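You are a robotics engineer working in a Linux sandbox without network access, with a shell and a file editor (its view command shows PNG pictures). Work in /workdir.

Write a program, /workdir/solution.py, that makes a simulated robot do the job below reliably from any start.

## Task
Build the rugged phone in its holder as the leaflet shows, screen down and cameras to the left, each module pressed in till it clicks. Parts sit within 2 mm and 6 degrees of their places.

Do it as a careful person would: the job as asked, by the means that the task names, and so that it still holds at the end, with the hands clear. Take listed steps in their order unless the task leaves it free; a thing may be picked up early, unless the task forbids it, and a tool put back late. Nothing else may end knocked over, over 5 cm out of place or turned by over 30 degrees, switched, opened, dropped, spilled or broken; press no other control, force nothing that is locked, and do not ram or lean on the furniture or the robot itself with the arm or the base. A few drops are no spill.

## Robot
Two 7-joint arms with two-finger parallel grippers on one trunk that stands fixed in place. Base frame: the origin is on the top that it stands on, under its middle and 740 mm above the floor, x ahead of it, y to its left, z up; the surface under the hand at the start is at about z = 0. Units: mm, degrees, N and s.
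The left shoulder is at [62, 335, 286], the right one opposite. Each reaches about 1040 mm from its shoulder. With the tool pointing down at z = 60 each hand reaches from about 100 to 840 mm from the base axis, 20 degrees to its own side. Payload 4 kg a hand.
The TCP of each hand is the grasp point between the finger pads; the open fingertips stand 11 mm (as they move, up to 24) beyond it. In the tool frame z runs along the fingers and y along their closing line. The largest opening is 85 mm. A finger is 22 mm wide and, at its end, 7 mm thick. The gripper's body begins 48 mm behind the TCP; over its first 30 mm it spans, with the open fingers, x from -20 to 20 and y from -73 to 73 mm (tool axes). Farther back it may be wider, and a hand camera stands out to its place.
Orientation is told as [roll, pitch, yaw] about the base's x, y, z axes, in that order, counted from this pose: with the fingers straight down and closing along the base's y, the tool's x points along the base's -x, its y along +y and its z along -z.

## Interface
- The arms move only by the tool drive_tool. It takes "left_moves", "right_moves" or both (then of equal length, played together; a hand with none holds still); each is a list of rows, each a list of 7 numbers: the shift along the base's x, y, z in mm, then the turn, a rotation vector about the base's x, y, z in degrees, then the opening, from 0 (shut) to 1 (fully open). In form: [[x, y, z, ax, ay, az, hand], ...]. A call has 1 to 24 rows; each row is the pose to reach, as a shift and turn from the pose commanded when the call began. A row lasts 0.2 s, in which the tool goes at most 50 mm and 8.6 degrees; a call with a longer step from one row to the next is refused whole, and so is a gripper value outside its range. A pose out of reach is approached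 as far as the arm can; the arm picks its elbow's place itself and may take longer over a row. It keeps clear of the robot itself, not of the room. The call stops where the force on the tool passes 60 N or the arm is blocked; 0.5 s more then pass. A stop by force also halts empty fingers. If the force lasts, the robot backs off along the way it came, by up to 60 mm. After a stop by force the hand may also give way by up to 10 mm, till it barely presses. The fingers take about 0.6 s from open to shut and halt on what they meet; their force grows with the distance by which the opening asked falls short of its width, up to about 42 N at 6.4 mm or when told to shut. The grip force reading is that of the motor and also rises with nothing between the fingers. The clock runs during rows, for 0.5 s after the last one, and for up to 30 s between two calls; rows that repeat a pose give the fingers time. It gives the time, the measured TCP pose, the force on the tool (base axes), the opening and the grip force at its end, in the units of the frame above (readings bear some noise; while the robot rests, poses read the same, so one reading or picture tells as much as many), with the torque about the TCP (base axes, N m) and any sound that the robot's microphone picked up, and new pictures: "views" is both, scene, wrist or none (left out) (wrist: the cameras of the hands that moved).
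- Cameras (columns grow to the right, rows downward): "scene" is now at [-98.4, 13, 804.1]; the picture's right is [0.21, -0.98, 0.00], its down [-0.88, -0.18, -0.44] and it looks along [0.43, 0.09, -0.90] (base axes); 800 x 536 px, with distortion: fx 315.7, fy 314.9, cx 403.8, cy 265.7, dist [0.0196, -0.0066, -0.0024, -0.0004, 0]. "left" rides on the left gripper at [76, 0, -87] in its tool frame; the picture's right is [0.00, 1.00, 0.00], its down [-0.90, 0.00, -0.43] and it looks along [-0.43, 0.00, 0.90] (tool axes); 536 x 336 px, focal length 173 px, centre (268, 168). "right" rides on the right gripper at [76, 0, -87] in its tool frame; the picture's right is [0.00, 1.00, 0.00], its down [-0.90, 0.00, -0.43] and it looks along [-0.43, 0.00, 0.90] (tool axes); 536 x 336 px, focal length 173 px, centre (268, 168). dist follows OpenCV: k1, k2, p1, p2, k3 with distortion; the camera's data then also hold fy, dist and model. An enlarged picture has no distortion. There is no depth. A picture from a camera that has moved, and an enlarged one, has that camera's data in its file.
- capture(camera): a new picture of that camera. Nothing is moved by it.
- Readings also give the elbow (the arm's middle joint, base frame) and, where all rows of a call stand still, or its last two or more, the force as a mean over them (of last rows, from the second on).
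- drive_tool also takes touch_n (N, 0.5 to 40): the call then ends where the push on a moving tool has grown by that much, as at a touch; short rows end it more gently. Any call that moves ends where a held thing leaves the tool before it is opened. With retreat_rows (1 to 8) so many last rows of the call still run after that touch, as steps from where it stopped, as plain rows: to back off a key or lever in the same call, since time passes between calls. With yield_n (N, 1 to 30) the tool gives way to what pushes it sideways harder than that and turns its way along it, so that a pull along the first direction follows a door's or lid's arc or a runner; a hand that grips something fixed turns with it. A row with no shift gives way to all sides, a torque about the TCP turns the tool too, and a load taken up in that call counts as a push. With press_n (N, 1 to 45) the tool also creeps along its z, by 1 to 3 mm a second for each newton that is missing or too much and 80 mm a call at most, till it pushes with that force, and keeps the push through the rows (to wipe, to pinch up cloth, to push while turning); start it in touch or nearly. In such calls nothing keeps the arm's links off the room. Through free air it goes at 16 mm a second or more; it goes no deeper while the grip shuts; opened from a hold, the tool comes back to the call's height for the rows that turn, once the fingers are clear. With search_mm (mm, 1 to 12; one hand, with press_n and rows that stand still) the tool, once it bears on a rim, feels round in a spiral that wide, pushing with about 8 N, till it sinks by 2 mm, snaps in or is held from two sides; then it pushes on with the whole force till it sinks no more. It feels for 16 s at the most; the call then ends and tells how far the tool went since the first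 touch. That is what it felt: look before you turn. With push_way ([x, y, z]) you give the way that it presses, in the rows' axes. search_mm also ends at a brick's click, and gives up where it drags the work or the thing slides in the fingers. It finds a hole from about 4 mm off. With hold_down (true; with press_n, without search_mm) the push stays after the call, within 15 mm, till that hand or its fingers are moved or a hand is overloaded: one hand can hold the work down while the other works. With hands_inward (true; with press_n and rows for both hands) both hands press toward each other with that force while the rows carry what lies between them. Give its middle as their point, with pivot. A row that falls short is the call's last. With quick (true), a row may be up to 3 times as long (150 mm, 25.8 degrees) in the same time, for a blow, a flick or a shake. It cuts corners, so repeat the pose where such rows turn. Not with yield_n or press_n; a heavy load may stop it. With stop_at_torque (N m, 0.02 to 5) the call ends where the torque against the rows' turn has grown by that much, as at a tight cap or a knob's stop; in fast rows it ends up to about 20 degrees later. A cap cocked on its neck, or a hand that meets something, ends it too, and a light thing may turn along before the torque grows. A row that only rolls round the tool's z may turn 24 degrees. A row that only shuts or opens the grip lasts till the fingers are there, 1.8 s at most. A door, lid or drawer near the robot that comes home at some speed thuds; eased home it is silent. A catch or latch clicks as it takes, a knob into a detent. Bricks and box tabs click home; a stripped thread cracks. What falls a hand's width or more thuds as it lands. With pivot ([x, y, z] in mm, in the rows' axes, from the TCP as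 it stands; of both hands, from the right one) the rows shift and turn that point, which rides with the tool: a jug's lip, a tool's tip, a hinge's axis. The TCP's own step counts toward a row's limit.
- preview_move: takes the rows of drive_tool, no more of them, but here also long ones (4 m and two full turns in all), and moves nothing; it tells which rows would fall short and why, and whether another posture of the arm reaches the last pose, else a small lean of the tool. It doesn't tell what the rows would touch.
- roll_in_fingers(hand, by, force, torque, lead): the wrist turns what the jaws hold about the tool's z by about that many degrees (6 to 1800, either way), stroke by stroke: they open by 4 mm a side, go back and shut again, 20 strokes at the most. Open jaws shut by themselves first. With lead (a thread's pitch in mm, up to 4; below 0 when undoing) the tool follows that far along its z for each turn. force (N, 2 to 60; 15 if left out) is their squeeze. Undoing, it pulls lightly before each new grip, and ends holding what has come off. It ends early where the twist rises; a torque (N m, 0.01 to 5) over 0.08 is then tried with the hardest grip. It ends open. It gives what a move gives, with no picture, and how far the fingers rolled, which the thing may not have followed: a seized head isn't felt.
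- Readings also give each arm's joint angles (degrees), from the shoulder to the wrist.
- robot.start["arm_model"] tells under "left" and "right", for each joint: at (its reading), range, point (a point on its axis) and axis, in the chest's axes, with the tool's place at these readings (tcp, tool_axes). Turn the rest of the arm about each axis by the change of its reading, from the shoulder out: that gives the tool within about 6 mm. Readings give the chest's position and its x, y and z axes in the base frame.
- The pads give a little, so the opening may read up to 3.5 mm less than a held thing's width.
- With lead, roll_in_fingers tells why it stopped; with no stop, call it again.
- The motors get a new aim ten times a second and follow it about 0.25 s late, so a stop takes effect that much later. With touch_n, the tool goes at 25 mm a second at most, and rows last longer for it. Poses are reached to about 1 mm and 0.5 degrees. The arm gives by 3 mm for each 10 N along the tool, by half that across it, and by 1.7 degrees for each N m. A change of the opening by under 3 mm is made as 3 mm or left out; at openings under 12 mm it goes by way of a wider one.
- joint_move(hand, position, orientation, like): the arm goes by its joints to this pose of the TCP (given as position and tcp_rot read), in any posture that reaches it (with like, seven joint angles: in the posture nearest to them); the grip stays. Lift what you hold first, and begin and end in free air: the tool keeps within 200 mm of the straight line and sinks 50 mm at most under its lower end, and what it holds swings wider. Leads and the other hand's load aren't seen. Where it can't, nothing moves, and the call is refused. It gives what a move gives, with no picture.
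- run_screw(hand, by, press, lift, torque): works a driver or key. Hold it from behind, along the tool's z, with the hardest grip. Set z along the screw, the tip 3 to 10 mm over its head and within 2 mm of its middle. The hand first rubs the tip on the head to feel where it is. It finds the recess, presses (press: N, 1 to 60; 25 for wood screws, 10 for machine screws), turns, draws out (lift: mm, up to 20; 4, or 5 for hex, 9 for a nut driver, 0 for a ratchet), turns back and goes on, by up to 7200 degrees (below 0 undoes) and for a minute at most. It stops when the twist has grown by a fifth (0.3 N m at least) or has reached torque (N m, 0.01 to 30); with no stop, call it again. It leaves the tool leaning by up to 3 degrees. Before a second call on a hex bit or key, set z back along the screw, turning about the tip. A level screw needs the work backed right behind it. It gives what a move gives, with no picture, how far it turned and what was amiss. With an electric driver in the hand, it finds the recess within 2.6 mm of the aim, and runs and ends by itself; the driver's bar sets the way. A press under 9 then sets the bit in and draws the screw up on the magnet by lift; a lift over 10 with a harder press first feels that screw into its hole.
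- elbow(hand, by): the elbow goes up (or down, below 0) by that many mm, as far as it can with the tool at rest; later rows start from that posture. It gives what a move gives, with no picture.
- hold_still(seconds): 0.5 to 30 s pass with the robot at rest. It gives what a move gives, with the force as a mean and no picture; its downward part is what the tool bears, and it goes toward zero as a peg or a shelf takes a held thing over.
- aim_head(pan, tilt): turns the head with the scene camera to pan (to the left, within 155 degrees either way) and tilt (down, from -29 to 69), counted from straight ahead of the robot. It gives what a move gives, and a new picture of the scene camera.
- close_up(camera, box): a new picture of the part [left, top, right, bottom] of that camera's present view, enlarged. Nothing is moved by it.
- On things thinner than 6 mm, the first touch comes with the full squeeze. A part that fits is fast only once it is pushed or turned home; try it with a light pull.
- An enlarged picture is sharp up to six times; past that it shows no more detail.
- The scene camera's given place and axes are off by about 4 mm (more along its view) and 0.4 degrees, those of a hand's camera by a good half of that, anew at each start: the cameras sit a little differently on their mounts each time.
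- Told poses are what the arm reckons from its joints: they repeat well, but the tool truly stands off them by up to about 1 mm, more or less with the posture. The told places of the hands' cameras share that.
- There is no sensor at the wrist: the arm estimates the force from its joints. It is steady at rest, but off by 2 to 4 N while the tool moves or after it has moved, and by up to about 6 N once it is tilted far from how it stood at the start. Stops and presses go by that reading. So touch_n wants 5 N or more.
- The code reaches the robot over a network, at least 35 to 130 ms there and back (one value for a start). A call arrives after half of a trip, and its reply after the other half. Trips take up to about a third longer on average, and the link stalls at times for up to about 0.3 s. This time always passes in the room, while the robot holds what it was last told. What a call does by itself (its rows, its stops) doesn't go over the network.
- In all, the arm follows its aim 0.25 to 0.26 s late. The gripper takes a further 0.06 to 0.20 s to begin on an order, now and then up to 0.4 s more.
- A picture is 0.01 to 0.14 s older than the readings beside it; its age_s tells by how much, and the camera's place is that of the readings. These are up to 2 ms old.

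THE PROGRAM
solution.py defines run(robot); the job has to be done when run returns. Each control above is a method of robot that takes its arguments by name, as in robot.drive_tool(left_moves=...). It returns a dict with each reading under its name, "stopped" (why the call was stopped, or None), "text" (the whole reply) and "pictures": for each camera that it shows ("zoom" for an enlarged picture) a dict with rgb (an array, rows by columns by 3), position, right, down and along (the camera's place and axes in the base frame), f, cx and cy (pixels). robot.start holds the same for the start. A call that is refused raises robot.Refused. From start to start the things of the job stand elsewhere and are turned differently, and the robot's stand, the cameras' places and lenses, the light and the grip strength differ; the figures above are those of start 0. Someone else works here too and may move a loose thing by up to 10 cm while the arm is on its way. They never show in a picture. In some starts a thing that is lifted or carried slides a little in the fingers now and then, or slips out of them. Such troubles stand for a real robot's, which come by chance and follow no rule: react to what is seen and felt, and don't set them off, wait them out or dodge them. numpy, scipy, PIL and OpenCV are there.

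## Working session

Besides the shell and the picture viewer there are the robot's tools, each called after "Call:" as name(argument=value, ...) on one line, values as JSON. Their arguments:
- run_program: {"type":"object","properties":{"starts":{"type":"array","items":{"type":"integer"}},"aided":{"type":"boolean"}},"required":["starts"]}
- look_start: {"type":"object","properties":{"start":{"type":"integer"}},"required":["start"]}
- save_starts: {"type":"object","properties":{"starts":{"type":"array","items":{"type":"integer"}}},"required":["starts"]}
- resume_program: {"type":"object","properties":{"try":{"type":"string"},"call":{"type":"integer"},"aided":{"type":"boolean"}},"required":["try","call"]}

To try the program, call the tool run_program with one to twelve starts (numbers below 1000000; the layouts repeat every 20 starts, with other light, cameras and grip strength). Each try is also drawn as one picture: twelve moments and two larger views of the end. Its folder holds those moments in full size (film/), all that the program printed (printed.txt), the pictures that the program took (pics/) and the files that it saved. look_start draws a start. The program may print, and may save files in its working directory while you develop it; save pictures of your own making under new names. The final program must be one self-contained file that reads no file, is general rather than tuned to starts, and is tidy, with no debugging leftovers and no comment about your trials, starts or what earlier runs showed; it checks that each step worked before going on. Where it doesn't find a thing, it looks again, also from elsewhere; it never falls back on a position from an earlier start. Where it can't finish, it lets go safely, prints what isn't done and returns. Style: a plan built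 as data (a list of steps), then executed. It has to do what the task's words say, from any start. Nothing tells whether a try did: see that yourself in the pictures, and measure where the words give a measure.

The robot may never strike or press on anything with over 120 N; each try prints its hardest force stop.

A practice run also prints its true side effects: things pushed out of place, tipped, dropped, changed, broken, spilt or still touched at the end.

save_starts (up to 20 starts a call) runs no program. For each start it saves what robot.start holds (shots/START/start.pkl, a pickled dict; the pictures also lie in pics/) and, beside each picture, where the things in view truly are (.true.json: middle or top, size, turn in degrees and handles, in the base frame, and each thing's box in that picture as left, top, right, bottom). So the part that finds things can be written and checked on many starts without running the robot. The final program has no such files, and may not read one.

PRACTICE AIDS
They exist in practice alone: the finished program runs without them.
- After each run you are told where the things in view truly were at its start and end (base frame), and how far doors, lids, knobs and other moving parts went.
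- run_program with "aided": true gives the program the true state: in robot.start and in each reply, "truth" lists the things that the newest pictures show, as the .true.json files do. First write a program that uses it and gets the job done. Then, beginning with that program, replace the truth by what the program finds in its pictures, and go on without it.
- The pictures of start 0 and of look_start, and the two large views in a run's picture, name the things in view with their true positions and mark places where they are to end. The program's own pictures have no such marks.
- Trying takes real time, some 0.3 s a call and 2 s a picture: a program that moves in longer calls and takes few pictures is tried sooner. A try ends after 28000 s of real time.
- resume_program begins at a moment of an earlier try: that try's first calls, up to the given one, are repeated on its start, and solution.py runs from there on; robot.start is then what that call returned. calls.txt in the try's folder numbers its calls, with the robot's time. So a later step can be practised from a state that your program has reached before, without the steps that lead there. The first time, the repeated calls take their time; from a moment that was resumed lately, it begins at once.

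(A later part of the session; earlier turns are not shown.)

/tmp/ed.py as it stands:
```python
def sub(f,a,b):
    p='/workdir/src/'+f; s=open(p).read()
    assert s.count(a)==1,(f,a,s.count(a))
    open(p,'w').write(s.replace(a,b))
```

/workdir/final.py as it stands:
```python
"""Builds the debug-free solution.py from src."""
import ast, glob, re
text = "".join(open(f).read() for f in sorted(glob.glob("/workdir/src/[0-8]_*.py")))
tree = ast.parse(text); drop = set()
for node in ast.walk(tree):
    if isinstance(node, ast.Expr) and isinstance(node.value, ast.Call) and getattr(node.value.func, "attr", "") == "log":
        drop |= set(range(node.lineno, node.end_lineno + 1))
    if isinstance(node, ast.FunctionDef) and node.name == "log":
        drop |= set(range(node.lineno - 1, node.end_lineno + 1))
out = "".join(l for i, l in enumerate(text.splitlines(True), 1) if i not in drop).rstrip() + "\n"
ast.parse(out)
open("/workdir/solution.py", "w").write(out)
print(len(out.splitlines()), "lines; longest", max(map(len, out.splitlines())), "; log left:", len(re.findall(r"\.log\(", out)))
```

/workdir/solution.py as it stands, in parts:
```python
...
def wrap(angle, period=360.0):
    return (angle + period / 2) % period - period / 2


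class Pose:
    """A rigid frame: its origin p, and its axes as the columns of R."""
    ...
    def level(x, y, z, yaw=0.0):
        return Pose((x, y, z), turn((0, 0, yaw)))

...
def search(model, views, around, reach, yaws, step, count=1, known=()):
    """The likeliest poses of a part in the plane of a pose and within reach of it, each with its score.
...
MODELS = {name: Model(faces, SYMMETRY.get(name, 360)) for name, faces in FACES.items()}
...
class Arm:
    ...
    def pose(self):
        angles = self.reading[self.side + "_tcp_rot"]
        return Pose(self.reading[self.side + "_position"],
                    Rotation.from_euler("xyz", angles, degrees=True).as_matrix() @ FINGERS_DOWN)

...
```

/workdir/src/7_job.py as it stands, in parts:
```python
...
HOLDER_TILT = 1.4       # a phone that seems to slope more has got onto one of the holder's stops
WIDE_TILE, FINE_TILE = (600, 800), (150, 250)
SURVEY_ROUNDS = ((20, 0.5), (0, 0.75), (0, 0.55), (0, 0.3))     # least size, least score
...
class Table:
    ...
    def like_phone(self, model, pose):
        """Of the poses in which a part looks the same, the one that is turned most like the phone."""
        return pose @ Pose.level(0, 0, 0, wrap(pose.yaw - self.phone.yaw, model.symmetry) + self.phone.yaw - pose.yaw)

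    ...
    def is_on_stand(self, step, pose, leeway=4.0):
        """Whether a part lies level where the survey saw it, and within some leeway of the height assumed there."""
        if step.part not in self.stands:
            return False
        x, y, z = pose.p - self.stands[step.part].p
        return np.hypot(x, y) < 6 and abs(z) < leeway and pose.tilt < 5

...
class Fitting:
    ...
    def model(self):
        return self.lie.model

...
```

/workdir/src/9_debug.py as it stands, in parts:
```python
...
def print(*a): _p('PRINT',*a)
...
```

View /workdir/pics/inside.png

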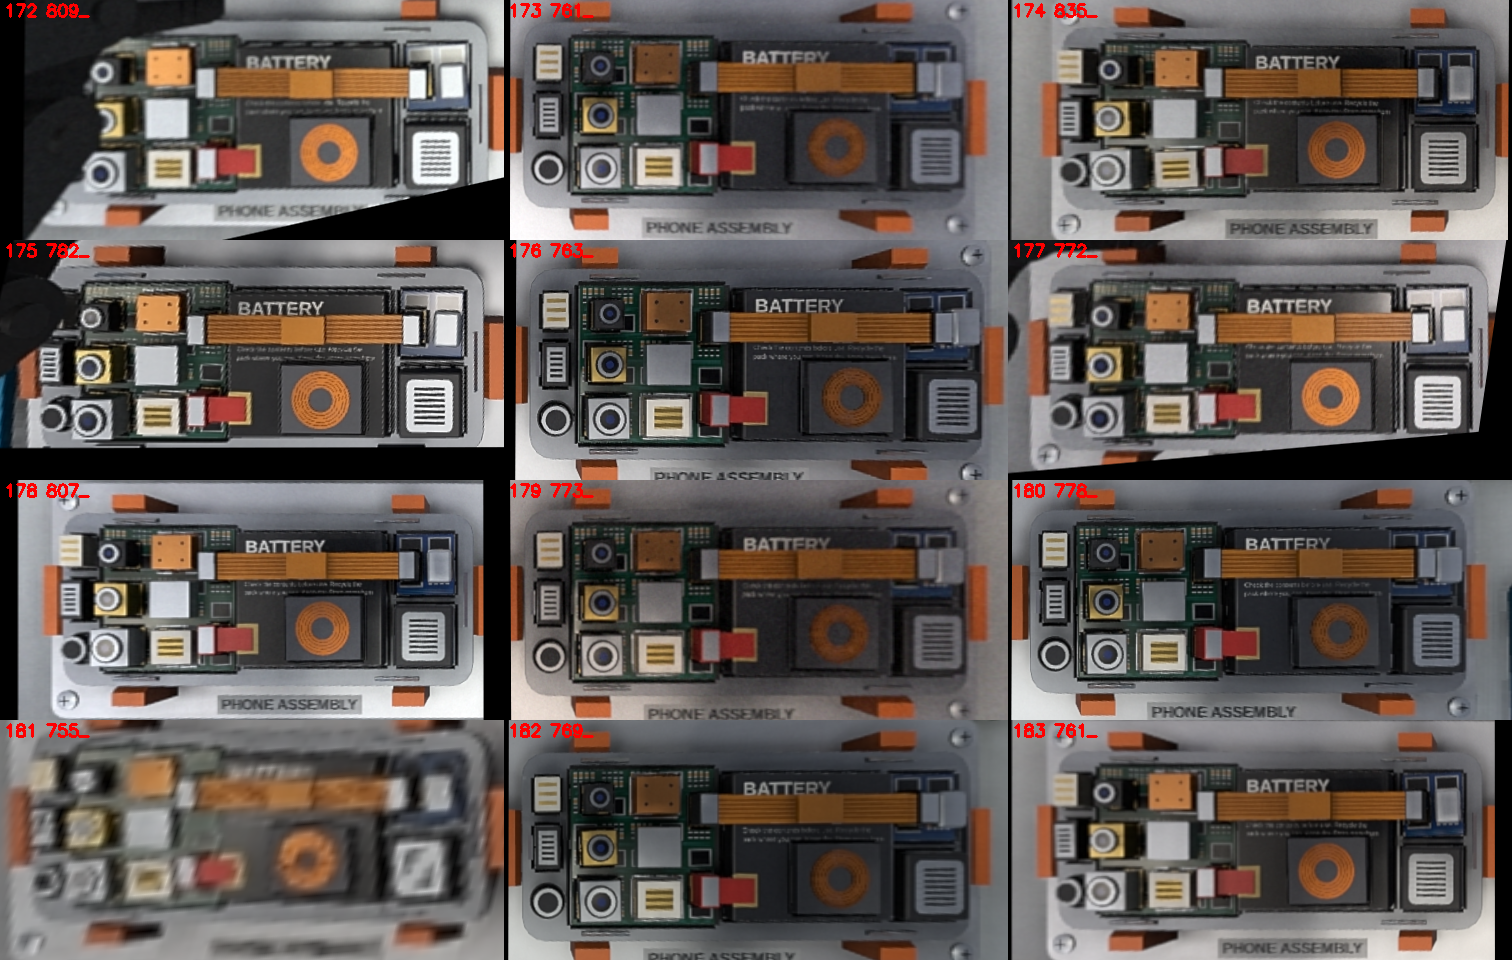

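```bash
cd /workdir && cp solution.py solution_078.py && rm -rf src_078 && cp -r src src_078 && grep -n "like_phone\|symmetry" src/[0-8]*.py && sed -n 325,500p src/7_job.py
```

```text
src/4_find.py:7:    def __init__(self, faces, symmetry=360):
src/4_find.py:8:        self.faces, self.symmetry = faces, symmetry
src/4_find.py:72:        super().__init__(faces, upright.symmetry if on_back else 180 if len(faces) == 1 else 360)
src/4_find.py:193:    yaws = np.add.outer(np.arange(0, model.symmetry, 90), np.linspace(-0.7, 0.7, 5) * turn_step).ravel()
src/4_find.py:194:    rough_yaws, found = np.arange(0, model.symmetry, turn_step), []
src/4_find.py:244:            for yaw in np.linspace(-1, 1, 5) * min(12, model.symmetry / 2, 180 / model.radius)}
src/4_find.py:266:    reach = min(45, model.symmetry / 2, 300 / model.radius)
src/6_plan.py:36:        return self.flips == (0,) and self.model.symmetry == 180
src/6_plan.py:41:    sides = [turn((0, -90, 0)) @ turn((0, 0, yaw)) for yaw in range(0, upright.symmetry, 90)]
src/7_job.py:75:    def like_phone(self, model, pose):
src/7_job.py:77:        return pose @ Pose.level(0, 0, 0, wrap(pose.yaw - self.phone.yaw, model.symmetry) + self.phone.yaw - pose.yaw)
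src/7_job.py:563:        part, sure_of_top, self.guess = table.like_phone(self.model, self.guess), False, None
src/7_job.py:572:                part = table.like_phone(self.model, part)
        return shares.flat[shares.size // 2]

    def best_lie(self, step, expected, pose, views):
        """How a part lies, with the merit and the pose: upright if its top shows clearly, else as fits best."""
        def weigh(lie, start):
            merit, found = fit_anyhow(lie.model, start, views)
            if lie.tumbled:
                explained = np.mean([self.explained(lie.model, found, view) for view in views])
                merit += np.interp(explained, (0, 0.15, 0.55, 1), (0.08, 0, 0, -0.45))
                merit -= 0.03 * max(0, self.sunk(lie.model, found) - 2)
            return merit, found

        fits = {expected: weigh(expected, pose)}
        if expected.tumbled or fits[expected][0] < CLEAR:
            found = {lie: candidates(lie.model, views[:1], pose.p, 7, 1)[0] for lie in step.lies if lie is not expected}
            for lie in sorted(found, key=lambda lie: lie.tumbled - found[lie][0])[:3]:
                fits[lie] = weigh(lie, found[lie][1])
        lie = max(fits, key=lambda lie: fits[lie][0] + (not lie.tumbled and fits[lie][0] >= CLEAR))
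        return lie, *fits[lie]

    def glimpse(self, model, view, guess):
        """The score and the rough pose of what looks most like a part near a guess, and the picture."""
        turns = np.linspace(-10, 10, 5) * min(1, 45 / model.radius)
        found = search(model, [view], guess, model.leeway, turns, model.grain)
        if found[0][0] < 0.7:
            found += search_aslant(model, [view], guess, model.leeway, turns, self.things)
            if not model.plain:
                found += search(model, [view], guess, model.leeway, np.linspace(-45, 45, 13), model.grain)
        return *best_first(found)[0], view

    def inspect(self, step, lie, grasp, guess):
        """How and where a loose part lies, from two close looks, and the second of them. The hand ends over it."""
        arm, model, tool = grasp.arm, lie.model, grasp.usual
        least_merit, guess = LIKELY * model.vividness, Pose.level(*guess.p, guess.yaw)
        around = self.relief(guess.p).under(guess.apply(grid(np.arange(-70, 71, 3), 2))).max()
        height = max(guess.p[2] + max(0, grasp.hold.bite - 7), around + model.top - 12) + HOVER
        self.bring(arm, self.vantage(arm, at_height(guess, height + 8) @ tool, guess.p), 0)
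        score, pose, first = early = self.glimpse(model, arm.look(step.model.corners(guess, model.leeway)), guess)
        self.log("first", step, arm, [first], pose, score, model=model)
        guess = Pose.level(*pose.p, pose.yaw) if score > least_merit - 0.1 else guess
        arm.stand_at(at_height(guess, height) @ tool, grasp.hold.width + 10)
        views = [first, arm.look(step.model.corners(guess, 14))]
        if score < 0.7:
            score, pose, first = best_first([early, self.glimpse(model, views[1], guess)])[0]
        if score < 0.3:
            raise Missing("it is not where it was seen")
        lie, merit, pose = self.best_lie(step, lie, pose, views if first is views[0] else views[::-1])
        self.log("second", step, arm, views, pose, merit, step.lies.index(lie) if lie.tumbled else 0, model=lie.model)
        if merit < least_merit:
            raise Missing("what lies there is something else")
        if model.size < 60 and not lie.tumbled and merit < SURE and self.sunk(lie.model, pose) > 2.8:
            raise Missing("what lies there is part of something else")
        pose = self.grounded(step, lie, pose, views[1])
        return lie, pose if lie.tumbled else best_yaw(lie.model, pose, views[1]), views[1]

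    def is_on_stand(self, step, pose, leeway=4.0):
        """Whether a part lies level where the survey saw it, and within some leeway of the height assumed there."""
        if step.part not in self.stands:
            return False
        x, y, z = pose.p - self.stands[step.part].p
        return np.hypot(x, y) < 6 and abs(z) < leeway and pose.tilt < 5

    def grounded(self, step, lie, pose, view):
        """A measured pose, made exact where the part lies flat on something known.

        A stand that seems low tells of a hand that is higher than it reads, and has to go deeper.
        """
        model = lie.model
        if not lie.tumbled and self.is_on_stand(step, pose):
            foot = self.stands[step.part].p[2]
            self.stands[step.part] = levelled(pose, (0, 0, model.level), view, foot)
            return up(self.stands[step.part], np.clip(0.7 * (pose.p[2] - foot) - 0.3, -min(foot, 1.3), 0))
        if not lie.tumbled and self.is_on_stand(step, pose, leeway=np.inf):
            del self.stands[step.part]
        if np.radians(pose.tilt) * model.radius > 0.8:
            return pose
        heights = self.relief(pose.p).under(pose.apply(model.footprint()))
        foot = heights[np.abs(heights - pose.p[2]).argmin()]
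        flat = -2 < foot - pose.p[2] < (5 if lie.tumbled else 2)
        return levelled(pose, (0, 0, model.level), view, foot if flat else pose.p[2])

    def sight_phone(self, step, grasp):
        """Measures the phone in the posture in which the part will be set down, and tells whether that worked."""
        arm, phone = grasp.arm, Model(self.built)
        tool = up(self.seat_of(step), HOVER) @ grasp.usual
        outline = self.phone.apply([(80 * i, 35 * j, z) for i in SIGNS for j in SIGNS for z in (0, 14)])
        self.bring(arm, self.vantage(arm, up(tool, 6), self.seat_of(step).p), 0)
        views = [arm.look(outline)]
        arm.stand_at(tool, FULL_OPENING)
        views.append(arm.look(outline))
        pose = self.phone
        if self.holder is None:
            found = search(MODELS["holder"], views[:1], up(pose, -BED_HEIGHT), 12, np.linspace(-4, 4, 9), 1)
            pose = up(found[0][1], BED_HEIGHT)
        pose, _ = fit_level(phone, pose, views[0], 3, (1, 1, 0.6, 0.3, 0.3, 1))
        pose, support = fit_height(phone, pose, views, 2, (1, 1, 1, 0.3, 0.3, 1))
        self.log("phone", step, arm, views, pose, support, model=phone)
        tilt, pose = pose.tilt, levelled(pose, step.seat, views[0], BED_HEIGHT)
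        if support < DOUBTFUL or tilt > HOLDER_TILT or phone.gap(pose, self.holder or pose) > HOLDER_PLAY:
            return False
        self.holder, self.phone = self.holder or pose, pose
        return True

    def log(self, *args, **more):
        pass


# ---------------------------------------------------------------- fitting a part

ATTEMPTS, TOUCHES = 20, 5
LEAST_BITE = 1.5
STROKES = ((4.5, 10), (4.5, 11), (6, 13), (8, 16), (11, 20))     # of the fingers' middle, from the part's middle
RELEASE_HEIGHT, PROUD = 1.5, 1.0
ON_SEAT, NEAR_SEAT = 1.3, 5.0
FLAT, ASKEW = 0.9, 3.5
PRESS_STRIDE, PRESS_DEPTH = 3.0, 34.0     # of the aim; the arm gives by about this much
PRESS_LIMIT = 53.0


class Fitting:
    """The work on one step of the plan."""

    def __init__(self, table, step):
        self.table, self.step = table, step
        self.lie, self.guess = step.lies[0], table.places.pop(step.part, None)
        self.last_seen = self.sightings = None
        self.grasp = self.sighted = self.held = None
        self.failed, self.vain_looks, self.touches = [], [], 0

    @property
    def arm(self):
        return self.grasp.arm

    @property
    def model(self):
        return self.lie.model

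    @property
    def seat(self):
        return self.table.seat_of(self.step)

    def carry_out(self):
        for _ in range(ATTEMPTS):
            try:
                self.free_hand()
                part = self.find()
                if not self.lie.tumbled:
                    return self.fit(part)
                self.guess = None
                self.turn_over(part)
            except Missing:
                raise
            except Trouble as trouble:
                print(f"{self.step.title}: {trouble}")
        self.free_hand()
        raise Trouble("it could not be fitted")

    def find(self):
        """The pose of the part, wherever it has got to."""
        while True:
            if self.guess is None:
                self.sightings = self.sightings or self.table.sightings(self.step, self.last_seen)
                self.lie, self.guess = next(self.sightings, (None, None))
                if self.guess is None:
                    raise Missing("it is not to be seen")
            place = self.guess.p
            try:
                with self.blaming_the_grasp():
                    return self.locate()
            except Missing as trouble:
                print(f"{self.step.title}: {trouble}")
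                self.vain_looks.append((place, self.grasp))
                self.guess = None

    def fit(self, part):
        if self.model.gap(part, self.seat) > NEAR_SEAT or part.tilt > 15 or self.touches >= TOUCHES:
```

```bash
cd /workdir && grep -n "SYMMETRY\|^MODELS" -A2 src/[0-8]*.py | head -30; sed -n 185,300p src/4_find.py; grep -n "def wrap" -A4 src/*.py; ls dev | head -80; ls shots | head -50
```

```text
src/3_parts.py:161:SYMMETRY = {"holder": 180, "antenna": 180, "earpiece": 180, "speaker": 180, "card": 180, "shield": 180,
src/3_parts.py-162-            "ribbon": 180, "coil": 180, "grip": 180, "window": 180, "small": 90, "medium": 90, "large": 90,
src/3_parts.py-163-            "motor": 1, "reader": 1}
--
src/4_find.py:381:MODELS = {name: Model(faces, SYMMETRY.get(name, 360)) for name, faces in FACES.items()}
src/4_find.py-382-
src/4_find.py-383-
                found.append((score - 0.002 * slant, hit))
    return best_first(found)


def candidates(model, views, centre, reach, count, known=(), may_lean=False):
    """Searches an area at any yaw, first roughly and then finely."""
    rough = max(0.8, model.size / 22)
    turn_step = float(np.clip(np.degrees(2.5 * rough / model.radius), 6, 22.5))
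    yaws = np.add.outer(np.arange(0, model.symmetry, 90), np.linspace(-0.7, 0.7, 5) * turn_step).ravel()
    rough_yaws, found = np.arange(0, model.symmetry, turn_step), []
    for _, pose in search(model, views, Pose(centre), reach, rough_yaws, rough, count, known):
        if may_lean:
            pose = search_aslant(model, views, pose, 4 * rough, yaws, known)[0][1]
        found += search(model, views, pose, 2 * rough, yaws, model.grain, 1, known)
    return found


def blue_mats(views, centre, reach):
    """The pose and the face of each large blue patch."""
    step = 3.0
    image, places = top_view(views, Pose((*centre, MAT_HEIGHT)), reach, step)
    blue = (image[..., 2] > 1.5 * image[..., 0] + 15).astype(np.uint8)
    _, labels, boxes, _ = cv2.connectedComponentsWithStats(cv2.morphologyEx(blue, cv2.MORPH_OPEN, np.ones((3, 3))))
    rectangles = [cv2.minAreaRect(np.float32(places[labels == label][:, :2] + centre))
                  for label, box in enumerate(boxes) if label and box[-1] * step ** 2 > 9000]
    return [(Pose.level(*middle, 0, yaw), Face(0, 0, MAT_HEIGHT, *np.add(size, step)))
            for middle, size, yaw in rectangles]


def visible_edges(model, pose, view, edges=None):
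    points, tangents = edges or model.edges
    seen = view.shows(pose.apply(points), model.solids_at(pose))
    if seen.sum() < 8:
        raise Trouble("it is out of sight")
    return points[seen], tangents[seen]


def best_shift(model, pose, view, shifts):
    """The pose after that one of the shifts which lays most of the model's edges on the picture's."""
    votes = view.edge_votes(*carried(pose, visible_edges(model, pose, view)), shifts)
    return pose.shifted(shifts[votes.argmax()])


def fit(model, pose, views, spread):
    """The pose at which the model's edges lie best on the pictures, and the share of them that do."""
    edges = [visible_edges(model, pose, view) for view in views]
    x, support = align(views, lambda x: [carried(pose.nudged(x), part) for part in edges],
                       np.array(spread, float), (5, 3, 2))
    return pose.nudged(x), support


def fit_level(model, pose, view, reach, spread=(1, 1, 0.4, 1.5, 1.5, 2.5)):
    """Fits a thing of known height that lies within reach of the pose."""
    return fit(model, best_shift(model, pose, view, grid(np.arange(-reach, reach + 0.1, 0.3), 2)), [view], spread)


def fit_askew(model, pose, view, reach):
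    """Fits a thing of known height that lies within reach of the pose, and may be a little turned."""
    fits = {yaw: fit_level(model, pose @ Pose.level(0, 0, 0, yaw), view, reach, (1, 1, 0.4, 2, 2, 3))
            for yaw in np.linspace(-1, 1, 5) * min(12, model.symmetry / 2, 180 / model.radius)}
    return fits[max(fits, key=lambda yaw: fits[yaw][1] - 0.005 * abs(yaw))]


def fit_height(model, pose, views, reach, spread):
    """Fits a thing whose pose agrees with the first view, and whose height is within reach of it.

    The two lines of sight may miss each other a little; the second one is then believed.
    """
    first, second = (pose.apply((0, 0, model.level)) - view.camera.p for view in views)
    aside = unit(np.cross(first, second))
    steps = np.array(list(product(np.arange(-reach, reach + 0.1, 0.3), np.arange(-0.75, 0.8, 0.15))))
    found = best_shift(model, pose, views[1], steps @ [first / first[2], aside])
    views = [views[0].shifted((found.p - pose.p) @ aside * aside), views[1]]
    return fit(model, fit(model, found, views, spread)[0], views, spread)


def best_yaw(model, pose, view):
    """The pose, turned till the sides of the part run along the picture's edges. Round marks cannot tell that."""
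    def agreement(turned):
        return view.edge_agreement(*carried(turned, visible_edges(model, turned, view, model.wireframe)))

    reach = min(45, model.symmetry / 2, 300 / model.radius)
    return max((pose @ Pose.level(0, 0, 0, yaw) for yaw in np.linspace(-reach, reach, 91)), key=agreement)


def slid_to_height(pose, point, view, height):
    """The pose, moved along the line of sight to one of its points till that point is at a known height."""
    seen = pose.apply(point)
    ray = seen - view.camera.p
    return pose.shifted(ray * (height - seen[2]) / ray[2])


def levelled(pose, point, view, foot):
    """The level pose with its foot at a known height that shows a point where the given pose shows it."""
    seen = slid_to_height(pose, point, view, foot + point[2]).apply(point)
    return Pose.level(*seen, pose.yaw) @ Pose(np.negative(point))


def merit_of(model, pose, views, support):
    """How well a fitted pose agrees with the pictures, by its edges and by its looks (1 at best)."""
    scores = [search(model, [view], pose, 0, (0,), 0.8 * model.grain)[0][0] for view in views]
    return (support + 0.7 * max(scores) + 0.3 * min(scores)) / 2 - 0.001 * pose.tilt


def fit_anyhow(model, pose, views):
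    """Fits a thing to two pictures, at whatever height and slant it lies. Returns the merit and the pose."""
    def starts():
        yield pose
        found = search_aslant(model, views[:1], pose, 4 + model.size / 8, (-8, -4, 0, 4, 8), slants=(9, 18, 28, 40))
        yield from (start for _, start in found[:10])

    results = [(0.0, pose)]
    for start in starts():
        with suppress(Trouble):
            found, _ = fit_level(model, start, views[0], 2.1, (1.5, 1.5, 2, 3, 3, 3))
            found, support = fit_height(model, found, views, 20, (1, 1, 1, 3, 3, 2))
src/0_head.py:47:def wrap(angle, period=360.0):
src/0_head.py-48-    return (angle + period / 2) % period - period / 2
src/0_head.py-49-
src/0_head.py-50-
src/0_head.py-51-class Pose:
b2.py
b3.py
base.py
bundle.py
cv1.py
cv2_.py
cv3.py
det.py
ds.pkl
ds.py
ds2.pkl
ds2.py
ds3.py
e1.py
ed.py
ev.py
f1.py
f2.py
f3.py
f4.py
f5.py
f6.py
fit.py
fp.py
full.py
inside.py
jump.py
land.py
lastpics.py
layouts.py
lib.py
lie1.py
lie2.py
m1.py
m2.py
m3.py
m4.py
m5.py
mkset.py
new.txt
new2.txt
new3.txt
new4.txt
o1.py
old.txt
par.sh
plansim.py
pm.py
rect.py
rise.py
routes.py
s1.py
s2.py
s3.py
s4.py
s5.py
s6.py
s7.py
s8.py
scanshow.py
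show.py
show2.py
show3.py
show4.py
snaps.py
sum.py
sum.sh
t1.py
t2.py
t3.py
t4.py
vis.py
w1.py
w2.py
w3.py
w4.py
w5.py
w6.py
w7.py
w8.py
0
1
10
11
12
13
14
15
16
17
18
19
2
3
4
5
6
7
8
9
```

```bash
cd /workdir/dev && python - <<'E'
from ed import sub
sub('7_job.py','''    def like_phone(self, model, pose):
        """Of the poses in which a part looks the same, the one that is turned most like the phone."""
        return pose @ Pose.level(0, 0, 0, wrap(pose.yaw - self.phone.yaw, model.symmetry) + self.phone.yaw - pose.yaw)
''','''    def laid_out_yaw(self, point):
        """The way in which the parts round a point were laid out. Only the oblong ones can tell it."""
        turns = [wrap(pose.yaw - self.phone.yaw, 180) for name, pose in self.stands.items()
                 if MODELS[name].symmetry >= 180 and np.linalg.norm(pose.p - point) < NEIGHBOURHOOD]
        return self.phone.yaw + np.median(turns or [0])

    def right_way_round(self, step, lie, pose):
        """Of the poses in which a part looks the same, the one turned like its neighbours, or else like the phone."""
        yaw = self.laid_out_yaw(pose.p) if self.is_on_stand(step, pose) else self.phone.yaw
        return pose @ Pose.level(0, 0, 0, wrap(pose.yaw - yaw, lie.model.symmetry) + yaw - pose.yaw)
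''')
sub('7_job.py','table.like_phone(self.model, self.guess), False, None','table.right_way_round(step, self.lie, self.guess), False, None')
sub('7_job.py','part = table.like_phone(self.model, part)','part = table.right_way_round(step, self.lie, part)')
sub('7_job.py','''WIDE_TILE, FINE_TILE =''','''NEIGHBOURHOOD = 150.0   # parts this close to each other are laid out the same way round
WIDE_TILE, FINE_TILE =''')
sub('7_job.py','''        turns = np.linspace(-10, 10, 5) * min(1, 45 / model.radius)
        found = search(model, [view], guess, model.leeway, turns, model.grain)''','''        turns = np.linspace(-1, 1, 5) * min(10, model.symmetry / 2, 450 / model.radius)
        wide_turns = np.linspace(-1, 1, 13) * min(45, model.symmetry / 2)
        found = search(model, [view], guess, model.leeway, turns, model.grain)''')
sub('7_job.py','model.leeway, np.linspace(-45, 45, 13), model.grain)','model.leeway, wide_turns, model.grain)')
E
cd /workdir && python final.py && python -c "import solution; print('ok')" && diff solution.py solution_078.py; grep -n "def stand_faces" -A10 solution.py; grep -n "def search_aslant" -A16 solution.py
```

```text
1989 lines; longest 120 ; log left: 0
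ok
1213d1212
< NEIGHBOURHOOD = 150.0   # parts this close to each other are laid out the same way round
1282,1291c1281,1283
<     def laid_out_yaw(self, point):
<         """The way in which the parts round a point were laid out. Only the oblong ones can tell it."""
<         turns = [wrap(pose.yaw - self.phone.yaw, 180) for name, pose in self.stands.items()
<                  if MODELS[name].symmetry >= 180 and np.linalg.norm(pose.p - point) < NEIGHBOURHOOD]
<         return self.phone.yaw + np.median(turns or [0])
< 
<     def right_way_round(self, step, lie, pose):
<         """Of the poses in which a part looks the same, the one turned like its neighbours, or else like the phone."""
<         yaw = self.laid_out_yaw(pose.p) if self.is_on_stand(step, pose) else self.phone.yaw
<         return pose @ Pose.level(0, 0, 0, wrap(pose.yaw - yaw, lie.model.symmetry) + yaw - pose.yaw)
---
>     def like_phone(self, model, pose):
>         """Of the poses in which a part looks the same, the one that is turned most like the phone."""
>         return pose @ Pose.level(0, 0, 0, wrap(pose.yaw - self.phone.yaw, model.symmetry) + self.phone.yaw - pose.yaw)
1561,1562c1553
<         turns = np.linspace(-1, 1, 5) * min(10, model.symmetry / 2, 450 / model.radius)
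<         wide_turns = np.linspace(-1, 1, 13) * min(45, model.symmetry / 2)
---
>         turns = np.linspace(-10, 10, 5) * min(1, 45 / model.radius)
1567c1558
<                 found += search(model, [view], guess, model.leeway, wide_turns, model.grain)
---
>                 found += search(model, [view], guess, model.leeway, np.linspace(-45, 45, 13), model.grain)
1771c1762
<         part, sure_of_top, self.guess = table.right_way_round(step, self.lie, self.guess), False, None
---
>         part, sure_of_top, self.guess = table.like_phone(self.model, self.guess), False, None
1780c1771
<                 part = table.right_way_round(step, self.lie, part)
---
>                 part = table.like_phone(self.model, part)
837:def stand_faces(name):
838-    """What a part lies on at the start, in the frame of the part."""
839-    if name == "frame":
840-        return [Face(0, 0, MAT_HEIGHT - STAND_HEIGHT, 122, 52), *[Face(45 * end, 0, 0, 7, 52) for end in SIGNS]]
841-    return [] if name == "cover" else [Face(0, 0, 0, *np.maximum(2 * MODELS[name].half - 5, 4))]
842-
843-
844-# ---------------------------------------------------------------- the arms
845-
846-FULL_OPENING = 85.0
847-FINGERS_DOWN = np.diag([-1.0, 1.0, -1.0])
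629:def search_aslant(model, views, pose, reach, yaws, known=(), slants=(28,)):
630-    """Searches round a pose for a part that may lie higher or lower and, if upright, may lean on something."""
631-    level, middle, found = Pose.level(*pose.p, pose.yaw), (0, 0, model.level), []
632-    flats = [slid_to_height(level, middle, views[0], height + model.level) for height in (2, 13, 26, 37)]
633-    for flat in [flat for flat in flats if known and could_rest(model, flat, known)] or flats:
634-        for slant, bearing in [(0, 0), *product(() if model.plain else slants, range(0, 360, 45))]:
635-            if flat.p[2] + 5 > model.half.min() * np.sin(np.radians(slant)):
636-                start = flat.turned_about(flat.apply(middle), slant * turn((0, 0, bearing + pose.yaw))[:, 0])
637-                score, hit = search(model, views, start, reach, yaws, 1.3 * model.grain)[0]
638-                found.append((score - 0.002 * slant, hit))
639-    return best_first(found)
640-
641-
642-def candidates(model, views, centre, reach, count, known=(), may_lean=False):
643-    """Searches an area at any yaw, first roughly and then finely."""
644-    rough = max(0.8, model.size / 22)
645-    turn_step = float(np.clip(np.degrees(2.5 * rough / model.radius), 6, 22.5))
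```

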